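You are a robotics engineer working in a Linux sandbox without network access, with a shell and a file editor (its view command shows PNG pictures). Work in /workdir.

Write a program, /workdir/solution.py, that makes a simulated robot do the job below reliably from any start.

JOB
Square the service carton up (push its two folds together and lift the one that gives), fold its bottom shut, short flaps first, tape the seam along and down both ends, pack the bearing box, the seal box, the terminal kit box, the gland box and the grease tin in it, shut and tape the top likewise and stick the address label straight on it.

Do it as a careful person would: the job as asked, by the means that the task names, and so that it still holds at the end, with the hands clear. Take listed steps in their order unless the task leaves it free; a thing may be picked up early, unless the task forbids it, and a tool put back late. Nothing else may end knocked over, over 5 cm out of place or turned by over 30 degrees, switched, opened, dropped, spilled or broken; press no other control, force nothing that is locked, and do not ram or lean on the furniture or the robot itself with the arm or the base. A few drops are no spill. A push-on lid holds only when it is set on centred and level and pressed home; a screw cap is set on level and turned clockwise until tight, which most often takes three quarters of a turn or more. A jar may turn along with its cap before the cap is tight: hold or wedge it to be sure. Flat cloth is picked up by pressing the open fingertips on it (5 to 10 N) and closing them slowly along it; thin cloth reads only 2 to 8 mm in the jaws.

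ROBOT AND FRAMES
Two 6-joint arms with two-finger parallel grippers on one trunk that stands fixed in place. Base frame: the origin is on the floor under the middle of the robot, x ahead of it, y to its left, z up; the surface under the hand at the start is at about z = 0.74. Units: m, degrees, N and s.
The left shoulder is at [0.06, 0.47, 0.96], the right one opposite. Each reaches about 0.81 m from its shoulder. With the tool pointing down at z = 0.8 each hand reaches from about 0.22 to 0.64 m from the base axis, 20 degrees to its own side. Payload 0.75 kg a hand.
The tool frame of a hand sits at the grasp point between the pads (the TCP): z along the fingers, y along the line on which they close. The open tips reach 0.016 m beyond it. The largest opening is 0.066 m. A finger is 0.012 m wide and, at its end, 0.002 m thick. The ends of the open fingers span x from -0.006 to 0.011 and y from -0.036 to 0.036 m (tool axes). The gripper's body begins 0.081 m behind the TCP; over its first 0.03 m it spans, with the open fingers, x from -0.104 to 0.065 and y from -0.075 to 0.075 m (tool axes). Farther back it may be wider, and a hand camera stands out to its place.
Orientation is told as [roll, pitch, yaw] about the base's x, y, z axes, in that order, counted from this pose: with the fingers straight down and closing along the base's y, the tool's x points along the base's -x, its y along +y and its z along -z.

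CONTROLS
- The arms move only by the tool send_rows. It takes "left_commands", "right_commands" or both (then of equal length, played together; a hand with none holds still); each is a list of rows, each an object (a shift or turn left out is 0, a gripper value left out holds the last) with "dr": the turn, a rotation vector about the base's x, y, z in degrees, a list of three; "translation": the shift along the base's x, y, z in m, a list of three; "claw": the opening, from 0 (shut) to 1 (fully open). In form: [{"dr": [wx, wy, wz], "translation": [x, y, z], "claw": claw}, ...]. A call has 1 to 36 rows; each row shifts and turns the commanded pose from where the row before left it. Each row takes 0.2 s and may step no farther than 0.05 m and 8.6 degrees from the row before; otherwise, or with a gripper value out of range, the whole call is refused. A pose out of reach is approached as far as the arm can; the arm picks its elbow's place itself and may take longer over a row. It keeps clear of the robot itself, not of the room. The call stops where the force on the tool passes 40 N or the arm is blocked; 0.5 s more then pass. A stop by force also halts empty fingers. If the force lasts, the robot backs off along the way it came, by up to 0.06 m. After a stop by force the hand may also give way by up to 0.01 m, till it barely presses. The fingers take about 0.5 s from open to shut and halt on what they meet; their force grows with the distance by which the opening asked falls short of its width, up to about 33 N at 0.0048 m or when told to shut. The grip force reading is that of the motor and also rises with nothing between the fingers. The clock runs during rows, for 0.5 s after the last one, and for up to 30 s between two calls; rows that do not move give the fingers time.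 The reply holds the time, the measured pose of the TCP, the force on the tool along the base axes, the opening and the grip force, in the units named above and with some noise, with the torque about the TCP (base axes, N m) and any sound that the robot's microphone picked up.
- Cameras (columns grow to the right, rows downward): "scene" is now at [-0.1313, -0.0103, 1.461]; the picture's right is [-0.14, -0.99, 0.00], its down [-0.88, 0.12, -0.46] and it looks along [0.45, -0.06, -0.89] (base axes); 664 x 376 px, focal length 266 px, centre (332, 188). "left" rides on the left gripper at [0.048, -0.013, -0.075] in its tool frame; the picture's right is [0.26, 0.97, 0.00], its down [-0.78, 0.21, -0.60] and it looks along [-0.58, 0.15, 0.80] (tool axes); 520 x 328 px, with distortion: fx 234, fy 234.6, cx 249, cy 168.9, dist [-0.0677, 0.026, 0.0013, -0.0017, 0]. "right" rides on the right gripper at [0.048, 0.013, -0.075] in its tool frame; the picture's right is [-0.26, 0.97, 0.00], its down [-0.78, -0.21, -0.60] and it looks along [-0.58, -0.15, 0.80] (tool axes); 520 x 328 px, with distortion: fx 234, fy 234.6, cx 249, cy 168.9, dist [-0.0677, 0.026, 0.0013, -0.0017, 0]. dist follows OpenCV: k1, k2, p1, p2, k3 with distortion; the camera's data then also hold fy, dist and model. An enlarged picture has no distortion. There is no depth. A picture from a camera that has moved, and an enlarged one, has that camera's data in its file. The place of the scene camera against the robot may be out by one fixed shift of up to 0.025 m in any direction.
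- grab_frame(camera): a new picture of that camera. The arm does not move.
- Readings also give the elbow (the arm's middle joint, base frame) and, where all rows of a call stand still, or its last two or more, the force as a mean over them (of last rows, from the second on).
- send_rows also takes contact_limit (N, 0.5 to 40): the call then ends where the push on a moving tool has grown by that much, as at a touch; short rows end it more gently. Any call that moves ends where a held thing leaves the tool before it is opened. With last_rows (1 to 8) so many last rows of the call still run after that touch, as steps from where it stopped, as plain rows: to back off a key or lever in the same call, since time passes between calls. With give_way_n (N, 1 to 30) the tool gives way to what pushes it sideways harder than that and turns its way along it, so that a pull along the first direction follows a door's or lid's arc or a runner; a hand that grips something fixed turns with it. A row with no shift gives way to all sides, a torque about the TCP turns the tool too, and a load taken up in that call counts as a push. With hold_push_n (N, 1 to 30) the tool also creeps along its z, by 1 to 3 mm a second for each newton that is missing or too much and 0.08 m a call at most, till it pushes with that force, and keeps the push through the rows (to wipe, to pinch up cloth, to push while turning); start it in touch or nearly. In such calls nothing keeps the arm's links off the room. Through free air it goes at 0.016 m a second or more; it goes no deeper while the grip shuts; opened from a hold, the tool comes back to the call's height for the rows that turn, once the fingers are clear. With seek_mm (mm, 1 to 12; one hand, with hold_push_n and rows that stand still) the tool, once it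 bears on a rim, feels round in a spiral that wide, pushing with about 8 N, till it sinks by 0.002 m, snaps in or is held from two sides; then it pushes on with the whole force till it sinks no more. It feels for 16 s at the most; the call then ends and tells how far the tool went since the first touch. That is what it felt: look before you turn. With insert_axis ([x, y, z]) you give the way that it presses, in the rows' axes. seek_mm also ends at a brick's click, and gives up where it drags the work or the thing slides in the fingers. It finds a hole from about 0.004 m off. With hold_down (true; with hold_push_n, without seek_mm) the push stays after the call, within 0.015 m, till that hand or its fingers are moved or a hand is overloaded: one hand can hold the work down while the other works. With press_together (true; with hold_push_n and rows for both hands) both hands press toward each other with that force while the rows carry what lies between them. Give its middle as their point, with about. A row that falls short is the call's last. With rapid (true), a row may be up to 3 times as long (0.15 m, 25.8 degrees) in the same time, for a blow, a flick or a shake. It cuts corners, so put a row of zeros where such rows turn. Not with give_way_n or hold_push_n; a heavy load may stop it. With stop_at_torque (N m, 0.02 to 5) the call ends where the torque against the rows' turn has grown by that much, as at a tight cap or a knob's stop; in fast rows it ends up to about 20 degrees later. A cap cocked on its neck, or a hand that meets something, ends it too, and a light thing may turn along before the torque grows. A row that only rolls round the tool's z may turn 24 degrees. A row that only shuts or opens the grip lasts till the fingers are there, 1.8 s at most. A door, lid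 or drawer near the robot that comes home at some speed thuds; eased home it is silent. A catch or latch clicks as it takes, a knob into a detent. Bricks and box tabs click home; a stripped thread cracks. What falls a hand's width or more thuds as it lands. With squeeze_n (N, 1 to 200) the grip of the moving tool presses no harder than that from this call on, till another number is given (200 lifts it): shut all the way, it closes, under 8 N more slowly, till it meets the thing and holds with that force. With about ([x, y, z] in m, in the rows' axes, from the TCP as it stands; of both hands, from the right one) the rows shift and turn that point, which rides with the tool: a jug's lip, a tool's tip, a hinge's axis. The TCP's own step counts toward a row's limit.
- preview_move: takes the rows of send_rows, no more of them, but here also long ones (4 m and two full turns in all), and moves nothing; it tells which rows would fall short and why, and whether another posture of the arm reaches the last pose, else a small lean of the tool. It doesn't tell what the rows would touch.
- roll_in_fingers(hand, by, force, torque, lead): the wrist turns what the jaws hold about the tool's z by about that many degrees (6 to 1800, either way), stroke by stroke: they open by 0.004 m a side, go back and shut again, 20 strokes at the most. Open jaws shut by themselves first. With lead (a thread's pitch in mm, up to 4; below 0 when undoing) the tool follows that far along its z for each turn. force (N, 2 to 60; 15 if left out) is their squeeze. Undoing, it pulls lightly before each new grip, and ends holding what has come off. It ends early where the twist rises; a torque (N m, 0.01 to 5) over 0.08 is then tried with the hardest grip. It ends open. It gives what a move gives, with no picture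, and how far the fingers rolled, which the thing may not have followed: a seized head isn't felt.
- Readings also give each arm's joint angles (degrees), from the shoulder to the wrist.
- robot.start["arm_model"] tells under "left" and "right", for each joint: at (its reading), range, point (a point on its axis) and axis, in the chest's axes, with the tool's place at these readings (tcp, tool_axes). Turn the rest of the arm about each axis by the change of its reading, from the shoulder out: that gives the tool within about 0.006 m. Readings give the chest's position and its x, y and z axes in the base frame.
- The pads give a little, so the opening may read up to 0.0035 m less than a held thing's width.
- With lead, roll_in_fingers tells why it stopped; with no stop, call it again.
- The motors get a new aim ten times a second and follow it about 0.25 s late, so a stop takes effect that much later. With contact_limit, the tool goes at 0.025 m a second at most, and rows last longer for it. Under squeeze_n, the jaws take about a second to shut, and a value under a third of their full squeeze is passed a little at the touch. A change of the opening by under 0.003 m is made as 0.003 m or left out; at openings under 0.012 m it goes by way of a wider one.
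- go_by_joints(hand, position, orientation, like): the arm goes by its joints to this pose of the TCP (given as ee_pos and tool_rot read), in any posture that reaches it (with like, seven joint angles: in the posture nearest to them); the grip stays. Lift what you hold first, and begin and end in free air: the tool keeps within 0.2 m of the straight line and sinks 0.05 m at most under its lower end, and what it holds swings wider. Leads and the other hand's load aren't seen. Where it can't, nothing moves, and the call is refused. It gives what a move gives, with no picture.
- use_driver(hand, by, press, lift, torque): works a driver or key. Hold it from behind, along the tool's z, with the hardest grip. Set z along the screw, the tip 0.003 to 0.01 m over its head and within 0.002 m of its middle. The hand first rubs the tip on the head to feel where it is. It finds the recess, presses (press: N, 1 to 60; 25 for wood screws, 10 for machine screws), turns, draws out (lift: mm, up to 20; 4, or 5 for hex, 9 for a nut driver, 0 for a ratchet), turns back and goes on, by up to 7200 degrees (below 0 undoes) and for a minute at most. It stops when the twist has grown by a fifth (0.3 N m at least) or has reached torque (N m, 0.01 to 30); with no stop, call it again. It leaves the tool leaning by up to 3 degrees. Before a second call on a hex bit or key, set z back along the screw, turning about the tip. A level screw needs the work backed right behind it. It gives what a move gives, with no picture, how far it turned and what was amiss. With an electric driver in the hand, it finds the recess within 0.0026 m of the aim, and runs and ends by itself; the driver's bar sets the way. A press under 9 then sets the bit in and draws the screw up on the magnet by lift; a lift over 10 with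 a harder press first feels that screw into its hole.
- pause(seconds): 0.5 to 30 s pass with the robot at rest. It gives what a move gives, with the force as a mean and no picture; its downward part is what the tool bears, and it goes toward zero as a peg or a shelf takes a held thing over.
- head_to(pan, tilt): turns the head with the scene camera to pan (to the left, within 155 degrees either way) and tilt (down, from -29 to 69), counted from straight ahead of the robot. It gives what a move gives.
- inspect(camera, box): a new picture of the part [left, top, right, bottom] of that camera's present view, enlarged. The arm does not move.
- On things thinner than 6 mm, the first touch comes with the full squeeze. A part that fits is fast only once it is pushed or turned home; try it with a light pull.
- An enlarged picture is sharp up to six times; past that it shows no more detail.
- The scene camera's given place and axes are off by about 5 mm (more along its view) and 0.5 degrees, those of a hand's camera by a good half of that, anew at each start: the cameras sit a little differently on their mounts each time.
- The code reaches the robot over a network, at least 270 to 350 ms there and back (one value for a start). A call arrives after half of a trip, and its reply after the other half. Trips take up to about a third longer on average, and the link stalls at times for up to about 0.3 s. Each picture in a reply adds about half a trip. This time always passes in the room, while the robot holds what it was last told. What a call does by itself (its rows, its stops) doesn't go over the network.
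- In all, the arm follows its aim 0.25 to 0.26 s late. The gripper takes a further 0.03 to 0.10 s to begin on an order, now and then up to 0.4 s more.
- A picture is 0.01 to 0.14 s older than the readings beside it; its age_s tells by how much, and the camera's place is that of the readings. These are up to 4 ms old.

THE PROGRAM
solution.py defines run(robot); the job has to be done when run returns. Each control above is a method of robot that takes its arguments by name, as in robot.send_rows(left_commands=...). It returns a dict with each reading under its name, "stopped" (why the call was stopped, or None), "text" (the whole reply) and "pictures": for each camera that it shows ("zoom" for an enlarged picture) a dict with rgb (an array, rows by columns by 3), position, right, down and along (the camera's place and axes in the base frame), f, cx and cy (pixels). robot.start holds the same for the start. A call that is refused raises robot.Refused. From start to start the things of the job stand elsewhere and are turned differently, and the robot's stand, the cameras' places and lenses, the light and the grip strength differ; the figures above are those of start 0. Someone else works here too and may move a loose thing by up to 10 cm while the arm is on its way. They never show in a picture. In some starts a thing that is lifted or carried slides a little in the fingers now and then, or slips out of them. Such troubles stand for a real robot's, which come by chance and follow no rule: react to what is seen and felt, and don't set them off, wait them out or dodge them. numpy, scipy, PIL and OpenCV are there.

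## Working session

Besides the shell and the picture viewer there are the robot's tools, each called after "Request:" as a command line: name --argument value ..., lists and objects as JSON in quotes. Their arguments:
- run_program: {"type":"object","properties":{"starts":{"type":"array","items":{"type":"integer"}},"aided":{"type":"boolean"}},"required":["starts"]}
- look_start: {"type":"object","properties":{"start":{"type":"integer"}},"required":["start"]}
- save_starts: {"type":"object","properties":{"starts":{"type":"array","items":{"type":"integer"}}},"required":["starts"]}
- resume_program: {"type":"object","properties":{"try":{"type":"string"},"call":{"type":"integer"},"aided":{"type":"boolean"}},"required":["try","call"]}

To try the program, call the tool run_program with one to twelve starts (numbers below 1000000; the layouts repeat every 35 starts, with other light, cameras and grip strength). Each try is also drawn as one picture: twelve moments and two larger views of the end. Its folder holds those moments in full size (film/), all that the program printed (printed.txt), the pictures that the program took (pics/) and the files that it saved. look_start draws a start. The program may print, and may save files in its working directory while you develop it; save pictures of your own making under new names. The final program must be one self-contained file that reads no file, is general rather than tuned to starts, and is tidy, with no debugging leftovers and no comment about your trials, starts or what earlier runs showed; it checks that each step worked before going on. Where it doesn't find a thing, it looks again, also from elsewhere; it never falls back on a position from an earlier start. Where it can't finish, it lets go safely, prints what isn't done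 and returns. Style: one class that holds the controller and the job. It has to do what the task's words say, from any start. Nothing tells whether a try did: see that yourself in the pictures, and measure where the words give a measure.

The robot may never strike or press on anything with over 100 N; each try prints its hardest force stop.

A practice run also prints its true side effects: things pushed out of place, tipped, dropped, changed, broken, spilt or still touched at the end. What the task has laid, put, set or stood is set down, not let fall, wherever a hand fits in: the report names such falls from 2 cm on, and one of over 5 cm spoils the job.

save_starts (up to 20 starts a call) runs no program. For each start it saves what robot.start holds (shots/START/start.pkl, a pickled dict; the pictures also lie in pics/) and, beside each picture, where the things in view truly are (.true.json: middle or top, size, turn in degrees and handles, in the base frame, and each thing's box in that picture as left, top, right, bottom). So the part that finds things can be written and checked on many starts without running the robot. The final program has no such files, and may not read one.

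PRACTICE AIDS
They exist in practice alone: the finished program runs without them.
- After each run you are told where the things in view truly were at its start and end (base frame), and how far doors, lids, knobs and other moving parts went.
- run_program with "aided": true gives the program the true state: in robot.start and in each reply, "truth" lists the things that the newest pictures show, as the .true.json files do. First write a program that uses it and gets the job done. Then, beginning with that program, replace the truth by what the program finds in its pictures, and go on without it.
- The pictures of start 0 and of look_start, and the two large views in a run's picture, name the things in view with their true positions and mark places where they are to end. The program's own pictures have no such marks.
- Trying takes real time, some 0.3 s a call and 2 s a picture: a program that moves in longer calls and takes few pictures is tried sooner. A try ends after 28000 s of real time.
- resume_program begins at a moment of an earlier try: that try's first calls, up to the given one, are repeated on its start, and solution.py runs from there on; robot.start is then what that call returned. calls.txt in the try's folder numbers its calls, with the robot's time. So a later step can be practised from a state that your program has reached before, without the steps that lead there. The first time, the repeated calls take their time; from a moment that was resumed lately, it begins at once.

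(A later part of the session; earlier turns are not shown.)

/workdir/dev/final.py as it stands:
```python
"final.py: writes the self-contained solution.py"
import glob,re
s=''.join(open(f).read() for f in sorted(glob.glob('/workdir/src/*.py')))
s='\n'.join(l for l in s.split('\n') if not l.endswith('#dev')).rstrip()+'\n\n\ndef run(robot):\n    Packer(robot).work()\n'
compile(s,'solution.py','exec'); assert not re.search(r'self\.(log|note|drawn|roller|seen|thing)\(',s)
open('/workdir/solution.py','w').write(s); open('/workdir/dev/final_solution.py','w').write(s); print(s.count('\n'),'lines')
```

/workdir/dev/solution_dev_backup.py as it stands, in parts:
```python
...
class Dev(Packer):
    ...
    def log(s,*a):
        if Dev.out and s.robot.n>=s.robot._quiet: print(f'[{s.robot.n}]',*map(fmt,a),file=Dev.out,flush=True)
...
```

```bash
cd /workdir && sed -n 1481,1935p solution.py
```

```text
            return self.crowding(swept(poses, OPENING), .015) + abs(y - SITE[1]) / 5

        xs = self.site[0], max(.41, self.edge + .13)
        y = min(np.arange(-.08, .011, .01), key=cost)
        carry(vec(xs[0], y, 0), 0, 0)
        carry(vec(xs[1], y, 0), -48, 42)
        self.carton = self.carton + (-.028, 0, -90)
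        self.find_carton(lambda _: lying_carton(ON_ITS_END), [], [])

    def stand_on_bottom(self):
        self.tip_up(ON_ITS_END, vec(max(self.site[0] - .01, self.edge + .09), self.site[1], -90), 68, .025, 30)
        self.carton, self.rim = self.carton * (1, 1, 0), RIM_ON_BOTTOM
        self.find_standing(0, -10, 8)

    def by_flap(self, hand, angle=0., radius=.059, press=0.):
        """The waypoint from which a hand grips the long top flap on its side."""
        rotation = spin(X * SIDE[hand] * angle) @ aim(0, 20 * (hand == LEFT))
        return shifted(self.on_flap(Y * SIDE[hand], angle, rotation, radius, 0, aside=X * -.02 * SIDE[hand]), force=-Z * press)

    def grip_long_flaps(self, *hands):
        def by_flaps(radius, lift=0.):
            return {hand: shifted(self.by_flap(hand, angles[hand], radius), Z * abs(angles[hand]) * lift) for hand in hands}

        angles = {LEFT: self.flaps[3], RIGHT: self.flaps[2]}
        self.travel(**by_flaps(.12, .001), claw=.6)
        self.move(**by_flaps(.12))
        self.settle(*hands)
        for radius in (.1, .076, .059):
            self.move(**by_flaps(radius), speed=.06)
            if min(self.lag(hand)[2] for hand in hands) < -.007:
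                raise Trouble('a finger has landed on a long flap')
        self.settle(*hands)
        self.grip(0, *hands)
        return angles

    def take_long_flaps(self):
        angles = self.grip_long_flaps(*HANDS)
        self.move(*([self.by_flap(hand, angles[hand] * share) for share in (2 / 3, 1 / 3, 0)] for hand in HANDS), turning=20)

    def slide_to(self, place):
        start = self.carton
        stages = []
        for share in np.linspace(0, 1, 9)[1:]:
            self.carton = start + (place - start) * share
            stages.append([self.by_flap(hand) for hand in HANDS])
        self.move(*map(list, zip(*stages)), speed=.04, turning=15)

    def bend_front_flap(self, angles, seconds):
        self.move(self.by_flap(LEFT, press=4), [self.by_flap(RIGHT, angle) for angle in angles], turning=20)
        self.call('pause', seconds=seconds)

    def leave_long_flaps(self, front=0, hands=HANDS):
        angles = {LEFT: 0, RIGHT: front}
        self.move(**{hand: self.by_flap(hand, angles[hand]) for hand in hands}, turning=20)
        self.grip(.6, *hands)
        self.move(**{hand: self.by_flap(hand, angles[hand], .12) for hand in hands}, speed=.1)
        self.shift(**{hand: Z * abs(angles[hand]) * .001 for hand in hands})

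    def packing_place(self):
        """Where the left hand reaches all of the carton's floor."""
        return vec(self.site[0], -.01, 25)

    def open_front_flap(self):
        """Slides the carton to where it is packed, and bends the front flap out of the left hand's way.

        The right hand keeps its hold on that flap, to steady the carton.
        """
        for hand in HANDS:
            self.survey(hand, [])
        outline = block(np.linspace(-.124, .124, 9), np.linspace(-.13, .089, 8), [0])
        place = self.free_places(self.packing_place(), outline, .025, self.obstacles.values(),
                                 self.site[0] + np.arange(0, .03, .01), np.arange(-.06, .07, .01))[0]
        self.take_long_flaps()
        self.slide_to(place)
        self.bend_front_flap(np.arange(0, -76, -15), 10)
        self.bend_front_flap([AJAR], 1)
        self.leave_long_flaps(hands=[LEFT])
        self.settle(RIGHT)

    def above(self, hand, waypoint, height=.97):
        """Over a waypoint, high enough to clear the carton, and as much nearer to the shoulder as that takes."""
        raised = shifted(waypoint, Z * max(0, height - lowest(waypoint)))
        inward = unit((shoulder(hand) - raised[0]) * (1, 1, 0))
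        return next(pose for pose in (shifted(raised, inward * step / 100) for step in range(80)) if stretch(hand, pose) < .55)

    def in_the_way(self, item):
        return [obstacle for name, obstacle in self.obstacles.items() if name != item.name] + [self.bulk()]

    def grasp_pose(self, item, place, grasp, back=0.):
        heading, slant = rz(place[2] + grasp.turn), spin(X * grasp.roll) @ aim(0, grasp.lean)
        return at(spot(place, item.size[2] - .016 - abs(grasp.roll) * .0001) + heading @ (X * grasp.slide - slant[:, 2] * back),
                  heading @ rz(grasp.skew) @ slant)

    def best_grasp(self, hand, item, place, leans, askew=False):
        """The reachable grasp with most room for the hand, and that room."""
        obstacles, points = self.in_the_way(item), hand_points(item.size[0] + .01)
        turns = range(90, 450, 15 if item is TIN else 90 if item is BEARINGS else 180)
        options = [(-1, -1, None)]
        slants = ((0, 0), (-20, 0), (20, 0), (0, -20), (0, 20)) if askew else [(0, 0)]
        for turn, lean, slant, slide in product(turns, leans, slants, (-.012, 0, .012) if askew else [0]):
            grasp = Grasp(turn, lean, *slant, slide)
            poses = [self.grasp_pose(item, place, grasp, back) for back in (0, .045)]
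            way = poses + [self.above(hand, poses[1])]
            if all(self.reachable(hand, pose) for pose in way) and np.ptp([self.joints(hand, pose) for pose in way], 0).max() < 80:
                cloud = np.concatenate([pose[0] + points @ pose[1].T for pose in poses])
                room = min(clearance(cloud, obstacles), cloud[:, 2].min() - BENCH, .01)
                strain = (abs(lean - leans[0]) / 2 + abs(slide) * 1000 + abs(self.joints(hand, poses[0])[5]) / 30
                          + (abs(grasp.skew) + 2 * abs(grasp.roll)) * (1 + 2 * self.missed.count((item.name, *slant))))
                options.append((room - strain / 10000, room, grasp))
        return max(options)[1:]

    def packing_grasp(self, hand, item, place):
        return self.best_grasp(hand, item, place, item.lean + vec(0, -4, 4, 8))

    def hover(self, hand, item, waypoint):
        """Brings a hand to a waypoint over an item and gives the item's place, as seen from there."""
        self.travel(**{hand: self.above(hand, waypoint)}, claw=1)
        self.move(**{hand: waypoint}, rest=3)
        place, match = self.locate_print(self.look(hand), item, self.places[item.name])
        if match < .65:
            raise Trouble(f'the {item.name} is not where it was')
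        self.working_point[hand], self.places[item.name] = TIP, place
        return place

    def pick_up(self, hand, item, grasp):
        place, width = self.hover(hand, item, self.grasp_pose(item, self.places[item.name], grasp, .045)), item.size[0]
        self.move(**{hand: self.grasp_pose(item, place, grasp, .024)}, speed=.06,
                  claw=1 if grasp.skew or grasp.roll else min(1, (width + .012) / OPENING))
        self.settle(hand)
        for back in (.01, 0):
            self.move(**{hand: self.grasp_pose(item, place, grasp, back)}, speed=.04)
            if self.lag(hand)[2] < -.005:
                self.missed.append((item.name, grasp.skew, grasp.roll))
                raise Trouble(f'the fingers do not get down beside the {item.name}')
        self.settle(hand, rounds=1)
        self.grip(0, hand)
        if not -.006 < self.opening(hand) - width < (.009 if grasp.skew or grasp.roll else .004):
            self.missed.append((item.name, grasp.skew, grasp.roll))
            raise Trouble(f'the {item.name} is not in the fingers')
        grasp = grasp._replace(skew=grasp.skew * (self.opening(hand) > width + .003))
        point, rotation = self.grasp_pose(item, place, grasp)[:2]
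        self.in_hand = (spot(place, item.size[2]) - point) @ rotation, rotation.T @ rz(place[2])
        self.load[hand] = 1, ZERO
        self.shift(**{hand: Z * .05}, speed=.06)
        self.move(**{hand: self.above(hand, self.goal[hand])})
        return grasp

    def measure_held(self, hand, item):
        """Sees how the item sits in the fingers."""
        view, (point, rotation), (origin, axes) = self.look(hand), self.pose(hand), self.in_hand

        def held(values):
            return values[:3] + spin(values[3:]) @ origin, spin(values[3:]) @ axes

        values, match = fit_print(view, item, lambda values: (point + rotation @ held(values)[0], rotation @ held(values)[1]),
                                  vec(.004, .002, .003, 4, 6, 3))
        if match > .7:
            self.in_hand = held(values)
        elif self.opening(hand) < item.size[0] - .01:
            raise Trouble(f'the {item.name} has slipped out of the fingers')

    def set_down(self, hand, item, routes, floor=0., slide=0.):
        """Lowers the item from the end of one route after another until it reaches the floor, and lets go of it.

        Before that it may slide it along the carton's seam, which pushes its neighbour up.
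        """
        def lands(lag):
            self.feel(hand, step=.005, most=.08, lag=lag)
            point, rotation = self.pose(hand)
            height = (point + rotation @ self.middle_in_hand(item))[2] - item.size[2] / 2 - BENCH
            return height < floor + .011

        for route in routes:
            self.move(**{hand: route}, speed=.08)
            self.settle(hand)
            if lands(.0035) or lands(.007):     # the joints' friction can pass for a light touch
                break
        if slide:
            self.move(**{hand: [shifted(self.goal[hand], rz(self.carton[2]) @ vec(u, 0, .002)) for u in (0, slide)]}, speed=.02)
            self.settle(hand)
            self.feel(hand)
        if self.opening(hand) < item.size[0] - .01:
            raise Trouble(f'the {item.name} has slipped out of the fingers')
        self.load[hand] = 0, ZERO
        self.grip(min(1, (item.size[0] + .01) / OPENING), hand)

    def middle_in_hand(self, item):
        return self.in_hand[0] - self.in_hand[1][:, 2] * item.size[2] / 2

    def drag_out(self, hand, item):
        """Draws an item that cannot be grasped where it lies into the open, under the shut fingertips."""
        def on_top(place, slant, height=0.):
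            return at(spot(place, item.size[2] + height), aim(*slant), -Z * 4 * (height == 0))

        def hand_room(places, slant):
            poses = [on_top(place, slant, height) for place in places for height in (0, .05)]
            return min(clearance(swept(poses, 0), obstacles), .01) - max(self.strain(hand, pose) for pose in poses)

        def merit(end):
            way = np.linspace(start, end, 6)[1:]
            gap = clearance(np.concatenate([placed([base], place)[0] for place in way]), obstacles)
            return (3 * min(gap, hand_room(way, slant), end[0] - self.edge - .05, .005) - np.linalg.norm(end - start) / 50
                    + max(self.best_grasp(hand, item, end, (20, 10, 0, 30))[0], -.02 - stretch(hand, on_top(end, slant)) / 20))

        start, obstacles = self.places[item.name], self.in_the_way(item)
        base = block(*(np.linspace(-.5, .5, 5) * item.size[axis] for axis in (0, 1)), [0])
        slant = max(product(bearing(spot(start) - shoulder(hand)) + vec(0, -20, 20, -45, 45), range(15, 66, 5)),
                    key=lambda slant: hand_room([start], slant))
        way = max((rz(heading) @ X * length for heading, length in product(range(0, 360, 20), (.04, .07, .1, .13, .16))),
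                  key=lambda way: merit(start + way))
        if hand_room([start], slant) < -.005:
            raise Trouble(f'the hand cannot get at the {item.name}')
        start = self.hover(hand, item, on_top(start, slant, .05))
        self.move(**{hand: on_top(start, slant, .012)}, speed=.06, claw=0)
        self.settle(hand)
        self.move(**{hand: on_top(start, slant)}, rows=4)
        self.move(**{hand: on_top(start + way, slant)}, speed=.03)
        self.move(**{hand: [lifted := on_top(start + way, slant, .05), self.above(hand, lifted)]}, speed=.08)

    def put_aside(self, hand, item):
        """Moves an item to a place where it is out of the way and easy to take."""
        room, grasp = self.best_grasp(hand, item, self.places[item.name], (20, 10, 0, 30, 40, 50), True)
        if room < -.004:
            return self.drag_out(hand, item)
        reserved = [(self.site, vec(2, 2, 1) * SWEEP, SWEEP)]
        if self.lies_flat():
            reserved.append((moved(self.carton, .085, self.push_line), vec(.52, .02, .1)))
        if hand == RIGHT:
            reserved.append((moved(self.packing_place(), y=-.05), vec(.28, .25, .1)))
        if GUN.name in self.obstacles:
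            reserved.append((moved(self.obstacles[GUN.name][0], -.045, -.09), vec(.2, .2, .1)))
        wanted = vec(.42, .28, 0) if hand == LEFT else vec(self.edge + .07, -.33, 0)
        places = self.free_places(wanted, drum(0, 0, np.hypot(*item.size[:2]) / 2, [0]), .04, self.in_the_way(item) + reserved,
                                  np.arange(self.edge + .055, .53, .02), np.arange(.12, .6, .02) * SIDE[hand])
        for least, place, turn in product((.009, .004), places[:120], (-90, -120, -60, -150)):
            place[2] = bearing(spot(place) - shoulder(hand)) + turn
            room_there, release = self.best_grasp(hand, item, place, [grasp.lean])
            if release and room_there > min(room, .01) - .005 and self.packing_grasp(hand, item, place)[0] > least:
                break
        else:
            raise Trouble(f'there is no place for the {item.name}')
        surveyed = self.places[item.name]
        grasp = self.pick_up(hand, item, grasp)
        place[:2] += np.clip((self.places[item.name] - surveyed)[:2], -.015, .015)     # its neighbours were seen as far off
        rotation = self.grasp_pose(item, place, release._replace(skew=grasp.skew, roll=grasp.roll / 2))[1]
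        over = at(spot(place, item.size[2] + .025), rotation, offset=self.in_hand[0])
        self.travel(**{hand: self.above(hand, over)})
        self.set_down(hand, item, [[over]])
        self.move(**{hand: [shifted(self.goal[hand], Z * .04), self.above(hand, over)]})

    def fetch(self, hand, item):
        """Picks an item up with the fingers leaning as they have to in the carton, after moving it if that takes more room."""
        for attempt in range(7):
            self.survey(hand, [item])
            room, grasp = self.packing_grasp(hand, item, self.places[item.name])
            try:
                if room < .003 * (attempt == 0) or attempt == 3:
                    self.put_aside(hand, item)
                    continue
                self.find_standing(0, (AJAR, 0), 8, [LEFT] if hand == LEFT else HANDS)
                self.pick_up(hand, item, grasp)
                return self.measure_held(hand, item)
            except Trouble as trouble:
                self.withdraw(hand)
        raise Trouble(f'the {item.name} cannot be picked up')

    def in_carton(self, point, heading, lean, force=ZERO, offset=TIP):
        """A waypoint inside. Toward the far end the hand tilts, to keep clear of the wall."""
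        return self.on_carton(point, spin(Y * min(0, .042 - point[0]) * 700) @ aim(heading, lean), force, offset)

    def pack(self, hand, item, u, w, heading=-90, slide=0.):
        """Puts an item level on the carton's floor, with the fingers set so that the hand fits in, and gives the way out."""
        def over(height, inward=0., more_lean=0., along=-slide):
            return self.in_carton(vec(u + along, w - np.sign(w) * inward, FLOOR + item.size[2] / 2 + height),
                                  heading, level + more_lean, offset=self.middle_in_hand(item))

        level = item.lean
        if hand == LEFT:
            if self.opening(RIGHT) > .02:
                self.find_standing(0, (AJAR, 0), 8)
                self.grip_long_flaps(RIGHT)
            self.move(right=self.goal[RIGHT])
            self.settle(RIGHT)
        self.fetch(hand, item)
        top = self.above(hand, over(.1, .012, 8))
        self.travel(**{hand: top}, rest=3)
        self.measure_held(hand, item)
        level = np.clip(np.degrees(np.arctan2(*-self.in_hand[1][::2, 2])), item.lean - 5, item.lean + 5)
        routes = [[over(.15, .012, 5), over(.1, .012), over(.055, .012), over(.045)]]
        routes += [[over(.045), over(.045, inward, 0, along - slide)] for inward, along in ((.006, 0), (-.005, 0), (0, -.006), (0, .006))]
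        self.set_down(hand, item, routes, FLOOR, slide)
        del self.obstacles[item.name]
        return [over(.045, along=0), over(.1, .012), over(.15, .012, 5), top]

    def check_packed(self, item, u, w):
        """Looks into the carton whether the item lies flat in its place. In there its print tells more than its colour."""
        inside = item._replace(size=item.size + Z * FLOOR, likeness=lambda colours: colours.any(-1))
        self.travel(facing(LEFT, *placed([vec((-.03, .1, .31), (-.01, -.05, 0))], self.carton)[0]), claw=1, rest=3)
        place, match = self.search_print(self.look(LEFT), inside, moved(self.carton, u, w), (.065, .065))
        if match < .6:
            raise Trouble(f'the {item.name} does not lie in its place')
        self.packed.append(item.name)

    def pack_bearings(self):
        """They go to the back, to leave room in front, and the hand can only push them there."""
        def tips(w, height, lean):
            return self.in_carton(vec(.049, w, height), -90, lean)

        self.pack(LEFT, BEARINGS, .049, -.022)
        self.shift(left=Z * .031, speed=.06)
        self.move(tips(-.066, .058, 25), claw=0, speed=.06)
        self.settle(LEFT)
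        self.move([tips(-.066, .027, 25), tips(-.03, .027, 16), tips(-.002, .027, 7)], speed=.03)
        self.move([tips(-.035, .04, 17), tips(-.04, .15, 22), self.above(LEFT, tips(-.04, .15, 28))], speed=.08)
        self.check_packed(BEARINGS, .047, .036)

    def pack_seals(self):
        """They are low enough for the short flap to pass over them, so the back of a finger pushes them to the end."""
        def tips(u, height, push=0.):
            return self.in_carton(vec(u, -.042, height), -90, 20, -X * push)

        way_out = self.pack(LEFT, SEALS, -.028, -.036)
        self.shift(left=Z * .029, speed=.06)
        self.move(tips(.036, .046), claw=1, speed=.06)
        self.settle(LEFT)
        self.move([tips(.036, .02), tips(-.03, .022, 1), tips(-.037, .022, 2)], speed=.03)
        self.move([tips(-.02, .04)] + way_out, speed=.08)
        self.check_packed(SEALS, -.093, -.04)

    def pack_terminals(self):
        self.move(self.pack(LEFT, TERMINALS, -.02, -.036), speed=.08)
        self.check_packed(TERMINALS, -.02, -.036)

    def pack_glands(self):
        self.move(self.pack(LEFT, GLANDS, .046, -.04), speed=.08)
        self.check_packed(GLANDS, .046, -.04)

    def pack_tin(self):
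        if self.opening(RIGHT) < .02:
            self.leave_long_flaps(AJAR, [RIGHT])
        self.move(right=self.pack(RIGHT, TIN, -.018, .041, 110, .02), speed=.08)
        self.park(RIGHT)
        self.check_packed(TIN, -.018, .041)

    # ---- Closing and labelling ----

    def close_front_flap(self):
        """Turns the carton to where both hands reach its short flaps, and bends the front flap upright again."""
        self.find_standing(0, (AJAR, 0), 8)
        self.take_long_flaps()
        self.slide_to(vec(max(.355, self.edge + .065), self.site[1] + .01, -60))
        self.bend_front_flap((10, 20), 2)
        self.leave_long_flaps()
        self.find_standing(0, 0, 6)

    def fold_short_top_flaps(self):
        self.fold_short_flaps(146)
        self.find_standing(90, 0, 5)

    def turn_back(self):
        self.take_long_flaps()
        self.slide_to(self.taping_place())
        self.leave_long_flaps()
        self.find_standing(90, 0, 5)

    def by_label(self, point, yaw, lean, skew):
        """The left hand's waypoint that has the label's near end between its fingertips, the label pointing along `yaw`."""
        rotation = aim(yaw, lean, -90)
        return at(point, spin(rotation[:, 1] * skew) @ rotation)

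    def label_grasp(self, place):
        """The lean and skew that have room at the feeder and can also lay the label on the carton."""
        options = [(-1, None)]
        for lean, skew in product((70, 60, 80, 50), range(-45, 46, 15)):
            way = [self.by_label(spot(moved(place, y=y), FEEDER[2] + up), place[2] + 90, lean, skew)
                   for y, up in ((-.075, 0), (-PINCH, 0), (-.09, .08), (-.015, .12))]
            way += [self.by_label(spot(moved(self.carton, -PINCH, LABEL_W), up), self.carton[2], laying, skew)
                    for up, laying in ((.2, 70), (.11, 50))]
            if all(self.reachable(LEFT, pose) for pose in way):
                cloud = swept(way[:2], .035)
                room = min(clearance(cloud, self.in_the_way(LABEL)), cloud[:, 2].min() - BENCH, .015)
                options.append((room - (abs(lean - 68) + abs(skew)) / 10000, (lean, skew)))
        if max(options)[0] < -.005:
            raise Trouble('there is no room to take the label')
        return max(options)[1]

    def take_label(self):
        """Pinches the end that overhangs the feeder, and peels the label off."""
        def pinch(y, up=0.):
            return self.by_label(spot(moved(place, y=y), FEEDER[2] + .001 + up), place[2] + 90, lean, self.label_skew)

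        self.survey(LEFT, [LABEL])
        place = self.places[LABEL.name]
        self.travel(facing(LEFT, spot(place + (vec(.2, .4, 0) - place) * .3, .25), spot(place, FEEDER[2])), rest=3)
        place, match = self.locate_print(self.look(LEFT), LABEL, place)
        if match < .75:
            raise Trouble('the label is not where it was')
        self.flip_wrist(LEFT)
        lean, self.label_skew = self.label_grasp(place)
        self.working_point[LEFT] = TIP
        self.travel(pinch(-.09, .08), claw=.5)
        self.move(pinch(-.075))
        self.settle(LEFT)
        self.move(pinch(-PINCH), speed=.04)
        self.settle(LEFT)
        self.grip(0, LEFT)
        self.move([pinch(.027 - PINCH, .063), pinch(.027 - PINCH, .12)], speed=.03)

    def stick_label(self):
        """The left hand lays it down from its far end, and the right one presses it on all over."""
        def holding(u, up, lean):
            return self.by_label(spot(moved(self.carton, u - PINCH, w), self.rim + .002 + up), self.carton[2] + turn,
                                 lean, self.label_skew)

        def pressing(u, across, up=0.):
            return self.on_carton(vec(u, LABEL_W + across, self.rim + .002 + up), aim(90, 20, 90), -Z * 5 * (up == 0))

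        def dab(*us):
            self.move(right=[pressing(u, across * (-1) ** i, up) for i, u in enumerate(us)
                             for across in (-.028, -.01, .01, .028) for up in (.012, 0, 0, .012)], speed=.04, rows=2)

        w, turn = LABEL_W, 0
        middle = spot(moved(self.carton, 0, w), self.rim + .06)
        self.travel(holding(.014, .085, 70), facing(RIGHT, middle + rz(self.carton[2]) @ vec(.03, -.13, .14), middle), rest=3)
        self.settle(LEFT)
        view, (point, rotation) = self.look(RIGHT), self.pose(LEFT)

        def hanging(values):
            axes = rz(self.carton[2]) @ spin(Y * (40 + values[3])) @ spin(vec(values[4], 0, 0)) @ rz(values[5] - 90)
            return point + rotation @ TIP + values[:3] + axes @ Y * PINCH, axes

        values, match = fit_print(view, LABEL, hanging, vec(.004, .004, .004, 8, 4, 4))
        if match < .45:
            raise Trouble('the label is not in the fingers')
        if abs(values[5]) > 4:
            turn, w = -values[5], w - values[:3] @ rz(self.carton[2]) @ Y - PINCH * np.radians(-values[5])
        self.move([holding(.014, .05, 70), holding(.004, .025, 60), holding(0, .009, 50)], speed=.025)
        self.travel(right=pressing(.047, 0, .04), claw=0)
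        self.move(right=pressing(.047, 0, .012))
        self.settle(RIGHT)
        dab(.047, .028)
        self.move(right=[pressing(.028, 0, .012), pressing(.028, 0)], speed=.04, rows=2)
        self.grip(.2, LEFT)
        self.move([holding(-.03, .011, 50), holding(-.06, .03, 50)], speed=.02)
        self.move(holding(-.06, .1, 50))
        self.flip_wrist(LEFT)
        self.move(right=pressing(.028, 0, .012), speed=.04)
        dab(.01, -.01, -.028, -.047)
        self.shift(right=Z * .06)
        self.find_standing(90, 90, 3)
        place, match = self.locate_print(self.look(RIGHT), LABEL._replace(size=LABEL.size * (1, 1, 0) + Z * (self.rim + .002)),
                                         moved(self.carton, 0, LABEL_W) - Z * 90)
        if match < .7 or abs(wrap(place[2] - self.carton[2], 90)) > 8:
            raise Trouble('the label does not lie flat and straight')
```

```bash
cd /workdir && grep -n -A3 "except Trouble as trouble" src/50_pack.py
```

```text
308:            except Trouble as trouble:
309-                self.log('TROUBLE in fetch', trouble)  #dev
310-                self.withdraw(hand)
311-        raise Trouble(f'the {item.name} cannot be picked up')
```

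```bash
cd /workdir && python3 - <<'E'
p='src/50_pack.py'
s=open(p).read()
s=s.replace("""                self.log('TROUBLE in fetch', trouble)  #dev
""","""                self.log('TROUBLE in fetch', trouble)  #dev
                print(f'Trying to pick up the {item.name}: {trouble}.')
""")
open(p,'w').write(s)
E
python3 dev/final.py && python3 -m py_compile solution.py && tail -8 solution.py && cp solution.py /workdir/dev/final_v1.py
```

```text
2009 lines
                    self.attempt('let go', lambda: self.withdraw(hand))
                print('Not done:', '; '.join(step[0] for step in steps[done:]))
                return
        print('The carton is packed, taped and labelled.')


def run(robot):
    Packer(robot).work()
```

Request:
run_program --starts '[25,26,27,28,29]'

```text
start 25: the program ran to its end; ended at 1660 s after 724 calls; force stops 1, the hardest at 40 N; side effects: none; picture: runs/118_start25/film.png
truly, at the start (base frame, m): bearing box middle [0.378, 0.214, 0.757], turned -71.0 degrees; service carton inside top [0.274, 0.006, 0.828], turned -73.0 degrees; seal box middle [0.271, 0.331, 0.752], turned -99.0 degrees; terminal kit box middle [0.552, 0.015, 0.758], turned -1.0 degrees; gland box middle [0.451, 0.311, 0.756], turned -73.0 degrees; grease tin middle [0.261, -0.359, 0.758], turned -73.0 degrees; address label middle [0.555, 0.289, 0.815], turned -75.0 degrees; service carton back wall middle [0.367, -0.143, 0.752], turned to 178.0 degrees (shut 90.0, open 0.0); service carton back bottom flap middle [0.277, -0.17, 0.752], turned to 0.0 degrees (shut 90.0, open 0.0); service carton back top flap middle [0.456, -0.115, 0.752], turned to 0.0 degrees (shut 90.0, open 0.0); service carton left wall middle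 [0.306, 0.053, 0.749], turned to 2.0 degrees (shut 90.0, open 0.0); service carton front bottom flap middle [0.227, -0.008, 0.742], turned to 0.0 degrees (shut 90.0, open 0.0); service carton front top flap middle [0.406, 0.048, 0.742], turned to 0.0 degrees (shut 90.0, open 0.0); service carton left bottom flap middle [0.22, 0.027, 0.749], turned to 0.0 degrees (shut 90.0, open 0.0); service carton left top flap middle [0.392, 0.08, 0.749], turned to 0.0 degrees (shut 90.0, open 0.0); label feeder middle [0.58, 0.296, 0.777], turned -75.0 degrees
truly, at the end (base frame, m): service carton middle [0.39, -0.095, 0.795], turned -156.0 degrees; bearing box middle [0.379, 0.032, 0.765], turned -66.0 degrees; service carton inside top [0.355, -0.017, 0.749], turned -156.0 degrees; seal box middle [0.287, -0.094, 0.761], turned -146.0 degrees; terminal kit box middle [0.552, 0.015, 0.758], turned -1.0 degrees; gland box middle [0.451, 0.311, 0.756], turned -73.0 degrees; grease tin middle [0.261, -0.359, 0.758], turned -73.0 degrees; address label middle [0.555, 0.289, 0.815], turned -75.0 degrees; service carton front top flap middle [0.402, -0.12, 0.879], turned to -41.8 degrees (shut 90.0, open 0.0); service carton back top flap middle [0.31, 0.068, 0.886], turned to -7.9 degrees (shut 90.0, open 0.0); service carton right top flap middle [0.24, -0.066, 0.884], turned to 0.0 degrees (shut 90.0, open 0.0); service carton left top flap middle [0.462, 0.035, 0.884], turned to -0.0 degrees (shut 90.0, open 0.0); service carton right wall middle [0.241, -0.067, 0.794], turned to 87.7 degrees (shut 90.0, open 0.0); service carton back wall middle [0.313, 0.061, 0.792], turned to 92.3 degrees (shut 90.0, open 0.0); red tape gun middle [0.483, -0.371, 0.769], turned 21.0 degrees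; service carton right bottom flap middle [0.28, -0.049, 0.747], turned to 89.7 degrees (shut 90.0, open 0.0)
truly, parts that move: service carton back wall turns from 90 (shut) to 0 (open) degrees: 178 at the start, 45 to 178 on the way, 92.3 at the end; service carton back bottom flap turns from 90 (shut) to 0 (open) degrees: 0 at the start, 0 to 90.3 on the way, 89.6 at the end; service carton back top flap turns from 90 (shut) to 0 (open) degrees: 0 at the start, -28.5 to 3.9 on the way, -7.9 at the end; service carton left wall turns from 90 (shut) to 0 (open) degrees: 2 at the start, 2 to 135 on the way, 87.7 at the end; service carton front bottom flap turns from 90 (shut) to 0 (open) degrees: 0 at the start, -0.3 to 90.3 on the way, 89 at the end; service carton front top flap turns from 90 (shut) to 0 (open) degrees: 0 at the start, -72.4 to 4.1 on the way, -41.8 at the end; service carton left bottom flap turns from 90 (shut) to 0 (open) degrees: 0 at the start, -40.5 to 151.4 on the way, 89.7 at the end; service carton left top flap turns from 90 (shut) to 0 (open) degrees: 0 at the start, 0 to 0 on the way, -0 at the end
Trying to stand it bottom up: the terminal kit box cannot be seen.
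Trying to stand it bottom up: the terminal kit box cannot be seen.
Trying to pack the terminal kit box: the terminal kit box cannot be seen.
Trying to pack the terminal kit box: the terminal kit box cannot be seen.
Trying to pack the terminal kit box: the terminal kit box cannot be seen.
Trying to pack the terminal kit box: the terminal kit box cannot be seen.
Not done: pack the terminal kit box; pack the gland box; pack the grease tin; bend the front flap up again; fold the short top flaps; turn the carton back; fold the long top flaps; tape the top; stick the label on

start 26: the program ran to its end; ended at 2061 s after 948 calls; force stops 0; side effects: none; picture: runs/118_start26/film.png
truly, at the start (base frame, m): bearing box middle [0.373, 0.126, 0.757], turned 169.0 degrees; service carton inside top [0.296, -0.113, 0.828], turned -60.0 degrees; seal box middle [0.235, 0.127, 0.752], turned 175.0 degrees; terminal kit box middle [0.285, 0.29, 0.758], turned -109.0 degrees; gland box middle [0.531, 0.249, 0.756], turned 80.0 degrees; grease tin middle [0.278, -0.363, 0.758], turned -62.0 degrees; address label middle [0.565, 0.131, 0.815], turned -82.0 degrees; service carton back wall middle [0.42, -0.238, 0.752], turned to 178.0 degrees (shut 90.0, open 0.0); service carton back top flap middle [0.501, -0.19, 0.752], turned to 0.0 degrees (shut 90.0, open 0.0); service carton back bottom flap middle [0.339, -0.285, 0.752], turned to 0.0 degrees (shut 90.0, open 0.0); service carton left wall middle [0.317, -0.06, 0.749], turned to 2.0 degrees (shut 90.0, open 0.0); service carton front top flap middle [0.415, -0.044, 0.742], turned to 0.0 degrees (shut 90.0, open 0.0); service carton front bottom flap middle [0.253, -0.138, 0.742], turned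 to 0.0 degrees (shut 90.0, open 0.0); service carton left top flap middle [0.394, -0.015, 0.749], turned to 0.0 degrees (shut 90.0, open 0.0); service carton left bottom flap middle [0.239, -0.106, 0.749], turned to 0.0 degrees (shut 90.0, open 0.0); red tape gun middle [0.44, -0.474, 0.769], turned -13.0 degrees
truly, at the end (base frame, m): service carton middle [0.312, -0.138, 0.792], turned 153.0 degrees; address label middle [0.334, -0.097, 0.845], turned -117.0 degrees; service carton front top flap middle [0.331, -0.099, 0.843], turned to 90.2 degrees (shut 90.0, open 0.0); service carton left top flap middle [0.423, -0.096, 0.839], turned to 89.9 degrees (shut 90.0, open 0.0); service carton right top flap middle [0.282, -0.026, 0.839], turned to 89.9 degrees (shut 90.0, open 0.0); service carton back top flap middle [0.374, -0.023, 0.843], turned to 89.9 degrees (shut 90.0, open 0.0); service carton left wall middle [0.461, -0.116, 0.792], turned to 91.1 degrees (shut 90.0, open 0.0); parcel tape roll middle [0.44, 0.415, 0.764], turned -90.0 degrees; service carton right wall middle [0.244, -0.006, 0.792], turned to 91.1 degrees (shut 90.0, open 0.0); service carton back wall middle [0.393, 0.016, 0.792], turned to 88.9 degrees (shut 90.0, open 0.0); red tape gun middle [0.437, -0.478, 0.769], turned -6.0 degrees
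truly, parts that move: service carton back wall turns from 90 (shut) to 0 (open) degrees: 178 at the start, 45 to 178 on the way, 88.9 at the end; service carton back top flap turns from 90 (shut) to 0 (open) degrees: 0 at the start, -28.3 to 90.3 on the way, 89.9 at the end; service carton back bottom flap turns from 90 (shut) to 0 (open) degrees: 0 at the start, 0 to 90.3 on the way, 90 at the end; service carton left wall turns from 90 (shut) to 0 (open) degrees: 2 at the start, 2 to 135 on the way, 91.1 at the end; service carton front top flap turns from 90 (shut) to 0 (open) degrees: 0 at the start, -72.9 to 90.3 on the way, 90.2 at the end; service carton front bottom flap turns from 90 (shut) to 0 (open) degrees: 0 at the start, -0.2 to 90.3 on the way, 89.3 at the end; service carton left top flap turns from 90 (shut) to 0 (open) degrees: 0 at the start, -0.2 to 131.7 on the way, 89.9 at the end; service carton left bottom flap turns from 90 (shut) to 0 (open) degrees: 0 at the start, -40.5 to 151.3 on the way, 89.7 at the end
Trying to pick up the seal box: the seal box is not where it was.
The carton is packed, taped and labelled.

start 27: the program ran to its end; ended at 2009 s after 944 calls; force stops 0; side effects: none; picture: runs/118_start27/film.png
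truly, at the start (base frame, m): service carton middle [0.39, 0.085, 0.742], turned -90.0 degrees; bearing box middle [0.386, 0.391, 0.757], turned 67.0 degrees; service carton inside top [0.345, 0.085, 0.828], turned -90.0 degrees; seal box middle [0.286, 0.459, 0.752], turned -68.0 degrees; terminal kit box middle [0.585, 0.187, 0.758], turned -31.0 degrees; gland box middle [0.259, 0.376, 0.756], turned 109.0 degrees; grease tin middle [0.27, -0.27, 0.758], turned -90.0 degrees; address label middle [0.54, 0.33, 0.815], turned -90.0 degrees; label feeder middle [0.566, 0.33, 0.777], turned -90.0 degrees; parcel tape roll middle [0.44, 0.565, 0.764], turned -90.0 degrees; service carton back bottom flap middle [0.296, -0.085, 0.752], turned to 0.0 degrees (shut 90.0, open 0.0); service carton back wall middle [0.39, -0.085, 0.752], turned to 178.0 degrees (shut 90.0, open 0.0); service carton front bottom flap middle [0.296, 0.085, 0.742], turned to 0.0 degrees (shut 90.0, open 0.0); service carton left bottom flap middle [0.3, 0.12, 0.749], turned to 0.0 degrees (shut 90.0, open 0.0); service carton left wall middle [0.39, 0.12, 0.749], turned to 2.0 degrees (shut 90.0, open 0.0); service carton left top flap middle [0.48, 0.12, 0.749], turned to 0.0 degrees (shut 90.0, open 0.0)
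truly, at the end (base frame, m): service carton middle [0.307, -0.134, 0.792], turned 153.0 degrees; address label middle [0.327, -0.096, 0.845], turned -117.0 degrees; service carton front top flap middle [0.327, -0.095, 0.843], turned to 90.2 degrees (shut 90.0, open 0.0); service carton left top flap middle [0.42, -0.092, 0.839], turned to 90.0 degrees (shut 90.0, open 0.0); service carton right top flap middle [0.278, -0.024, 0.839], turned to 90.0 degrees (shut 90.0, open 0.0); service carton back top flap middle [0.372, -0.02, 0.843], turned to 89.9 degrees (shut 90.0, open 0.0); red tape gun middle [0.412, -0.34, 0.769], turned 15.0 degrees; service carton left wall middle [0.458, -0.113, 0.792], turned to 92.1 degrees (shut 90.0, open 0.0); service carton right wall middle [0.241, -0.003, 0.792], turned to 92.1 degrees (shut 90.0, open 0.0); service carton back wall middle [0.391, 0.018, 0.792], turned to 87.9 degrees (shut 90.0, open 0.0)
truly, parts that move: service carton back bottom flap turns from 90 (shut) to 0 (open) degrees: 0 at the start, 0 to 90.4 on the way, 89.8 at the end; service carton back wall turns from 90 (shut) to 0 (open) degrees: 178 at the start, 45 to 178 on the way, 87.9 at the end; service carton front bottom flap turns from 90 (shut) to 0 (open) degrees: 0 at the start, -0.3 to 90.4 on the way, 90 at the end; service carton left bottom flap turns from 90 (shut) to 0 (open) degrees: 0 at the start, -39.8 to 151.9 on the way, 89.7 at the end; service carton left wall turns from 90 (shut) to 0 (open) degrees: 2 at the start, 2 to 135 on the way, 92.1 at the end; service carton left top flap turns from 90 (shut) to 0 (open) degrees: 0 at the start, -0.1 to 131.7 on the way, 90 at the end; service carton back top flap turns from 90 (shut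) to 0 (open) degrees: 0 at the start, -28.4 to 90.3 on the way, 89.9 at the end; service carton front top flap turns from 90 (shut) to 0 (open) degrees: 0 at the start, -73.8 to 90.3 on the way, 90.2 at the end
The carton is packed, taped and labelled.

start 28: the program ran to its end; ended at 1993 s after 937 calls; force stops 0; side effects: none; picture: runs/118_start28/film.png
truly, at the start (base frame, m): service carton middle [0.404, 0.071, 0.742], turned -99.0 degrees; bearing box middle [0.338, 0.39, 0.757], turned -175.0 degrees; service carton inside top [0.36, 0.078, 0.828], turned -99.0 degrees; seal box middle [0.346, 0.294, 0.752], turned -140.0 degrees; terminal kit box middle [0.458, 0.315, 0.758], turned 50.0 degrees; gland box middle [0.377, 0.467, 0.756], turned -83.0 degrees; grease tin middle [0.322, -0.286, 0.758], turned -98.0 degrees; address label middle [0.621, 0.235, 0.815], turned -99.0 degrees; service carton back bottom flap middle [0.286, -0.083, 0.752], turned to 0.0 degrees (shut 90.0, open 0.0); service carton front bottom flap middle [0.311, 0.085, 0.742], turned to 0.0 degrees (shut 90.0, open 0.0); service carton back wall middle [0.379, -0.096, 0.752], turned to 178.0 degrees (shut 90.0, open 0.0); service carton left bottom flap middle [0.32, 0.12, 0.749], turned to 0.0 degrees (shut 90.0, open 0.0); service carton left wall middle [0.409, 0.106, 0.749], turned to 2.0 degrees (shut 90.0, open 0.0); service carton back top flap middle [0.471, -0.11, 0.752], turned to 0.0 degrees (shut 90.0, open 0.0); service carton front top flap middle [0.497, 0.058, 0.742], turned to 0.0 degrees (shut 90.0, open 0.0); service carton left top flap middle [0.498, 0.093, 0.749], turned to 0.0 degrees (shut 90.0, open 0.0)
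truly, at the end (base frame, m): service carton middle [0.32, -0.139, 0.792], turned 153.0 degrees; address label middle [0.342, -0.099, 0.845], turned -117.0 degrees; service carton front top flap middle [0.34, -0.101, 0.843], turned to 90.2 degrees (shut 90.0, open 0.0); service carton left top flap middle [0.429, -0.098, 0.839], turned to 89.9 degrees (shut 90.0, open 0.0); service carton right top flap middle [0.29, -0.025, 0.839], turned to 89.9 degrees (shut 90.0, open 0.0); service carton back top flap middle [0.379, -0.023, 0.843], turned to 89.9 degrees (shut 90.0, open 0.0); service carton left wall middle [0.468, -0.117, 0.792], turned to 89.5 degrees (shut 90.0, open 0.0); red tape gun middle [0.45, -0.365, 0.769], turned 19.0 degrees; service carton right wall middle [0.251, -0.006, 0.792], turned to 89.5 degrees (shut 90.0, open 0.0); service carton back wall middle [0.399, 0.016, 0.792], turned to 90.5 degrees (shut 90.0, open 0.0)
truly, parts that move: service carton back bottom flap turns from 90 (shut) to 0 (open) degrees: 0 at the start, -1 to 90.4 on the way, 90 at the end; service carton front bottom flap turns from 90 (shut) to 0 (open) degrees: 0 at the start, 0 to 90.3 on the way, 90 at the end; service carton back wall turns from 90 (shut) to 0 (open) degrees: 178 at the start, 45 to 178 on the way, 90.5 at the end; service carton left bottom flap turns from 90 (shut) to 0 (open) degrees: 0 at the start, -39.2 to 151.7 on the way, 89.7 at the end; service carton left wall turns from 90 (shut) to 0 (open) degrees: 2 at the start, 2 to 135 on the way, 89.5 at the end; service carton back top flap turns from 90 (shut) to 0 (open) degrees: 0 at the start, -28.4 to 90.3 on the way, 89.9 at the end; service carton front top flap turns from 90 (shut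) to 0 (open) degrees: 0 at the start, -73.3 to 90.3 on the way, 90.2 at the end; service carton left top flap turns from 90 (shut) to 0 (open) degrees: 0 at the start, -0.1 to 131.6 on the way, 89.9 at the end
Trying to pick up the gland box: the gland box is not where it was.
The carton is packed, taped and labelled.

start 29: the program ran to its end; ended at 2045 s after 945 calls; force stops 0; side effects: none; picture: runs/118_start29/film.png
truly, at the start (base frame, m): service carton middle [0.44, 0.085, 0.742], turned -90.0 degrees; bearing box middle [0.296, 0.367, 0.757], turned 123.0 degrees; service carton inside top [0.395, 0.085, 0.828], turned -90.0 degrees; seal box middle [0.322, 0.456, 0.752], turned -114.0 degrees; terminal kit box middle [0.353, 0.253, 0.758], turned 85.0 degrees; gland box middle [0.627, 0.186, 0.756], turned 68.0 degrees; grease tin middle [0.32, -0.27, 0.758], turned -90.0 degrees; address label middle [0.59, 0.33, 0.815], turned -90.0 degrees; service carton back bottom flap middle [0.346, -0.085, 0.752], turned to 0.0 degrees (shut 90.0, open 0.0); service carton left bottom flap middle [0.35, 0.12, 0.749], turned to 0.0 degrees (shut 90.0, open 0.0); service carton left wall middle [0.44, 0.12, 0.749], turned to 2.0 degrees (shut 90.0, open 0.0); service carton front bottom flap middle [0.346, 0.085, 0.742], turned to 0.0 degrees (shut 90.0, open 0.0); label feeder middle [0.616, 0.33, 0.777], turned -90.0 degrees; service carton back wall middle [0.44, -0.085, 0.752], turned to 178.0 degrees (shut 90.0, open 0.0); service carton left top flap middle [0.53, 0.12, 0.749], turned to 0.0 degrees (shut 90.0, open 0.0); service carton front top flap middle [0.534, 0.085, 0.742], turned to 0.0 degrees (shut 90.0, open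 0.0)
truly, at the end (base frame, m): service carton middle [0.344, -0.138, 0.792], turned 150.0 degrees; address label middle [0.368, -0.104, 0.845], turned -120.0 degrees; service carton front top flap middle [0.366, -0.1, 0.843], turned to 90.3 degrees (shut 90.0, open 0.0); service carton left top flap middle [0.457, -0.102, 0.839], turned to 90.0 degrees (shut 90.0, open 0.0); service carton right top flap middle [0.321, -0.024, 0.839], turned to 90.0 degrees (shut 90.0, open 0.0); service carton back top flap middle [0.412, -0.026, 0.843], turned to 89.9 degrees (shut 90.0, open 0.0); service carton left wall middle [0.494, -0.125, 0.792], turned to 90.9 degrees (shut 90.0, open 0.0); red tape gun middle [0.472, -0.339, 0.769], turned 15.0 degrees; service carton right wall middle [0.284, -0.002, 0.792], turned to 90.9 degrees (shut 90.0, open 0.0); service carton back wall middle [0.434, 0.011, 0.792], turned to 89.1 degrees (shut 90.0, open 0.0)
truly, parts that move: service carton back bottom flap turns from 90 (shut) to 0 (open) degrees: 0 at the start, 0 to 90.3 on the way, 90 at the end; service carton left bottom flap turns from 90 (shut) to 0 (open) degrees: 0 at the start, -41 to 151.8 on the way, 89.7 at the end; service carton left wall turns from 90 (shut) to 0 (open) degrees: 2 at the start, 2 to 135 on the way, 90.9 at the end; service carton front bottom flap turns from 90 (shut) to 0 (open) degrees: 0 at the start, 0 to 90.3 on the way, 90 at the end; service carton back wall turns from 90 (shut) to 0 (open) degrees: 178 at the start, 45 to 178 on the way, 89.1 at the end; service carton left top flap turns from 90 (shut) to 0 (open) degrees: 0 at the start, -0.1 to 131.7 on the way, 90 at the end; service carton front top flap turns from 90 (shut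) to 0 (open) degrees: 0 at the start, -73.9 to 90.3 on the way, 90.3 at the end; service carton back top flap turns from 90 (shut) to 0 (open) degrees: 0 at the start, -28.8 to 90.3 on the way, 89.9 at the end
The carton is packed, taped and labelled.
```

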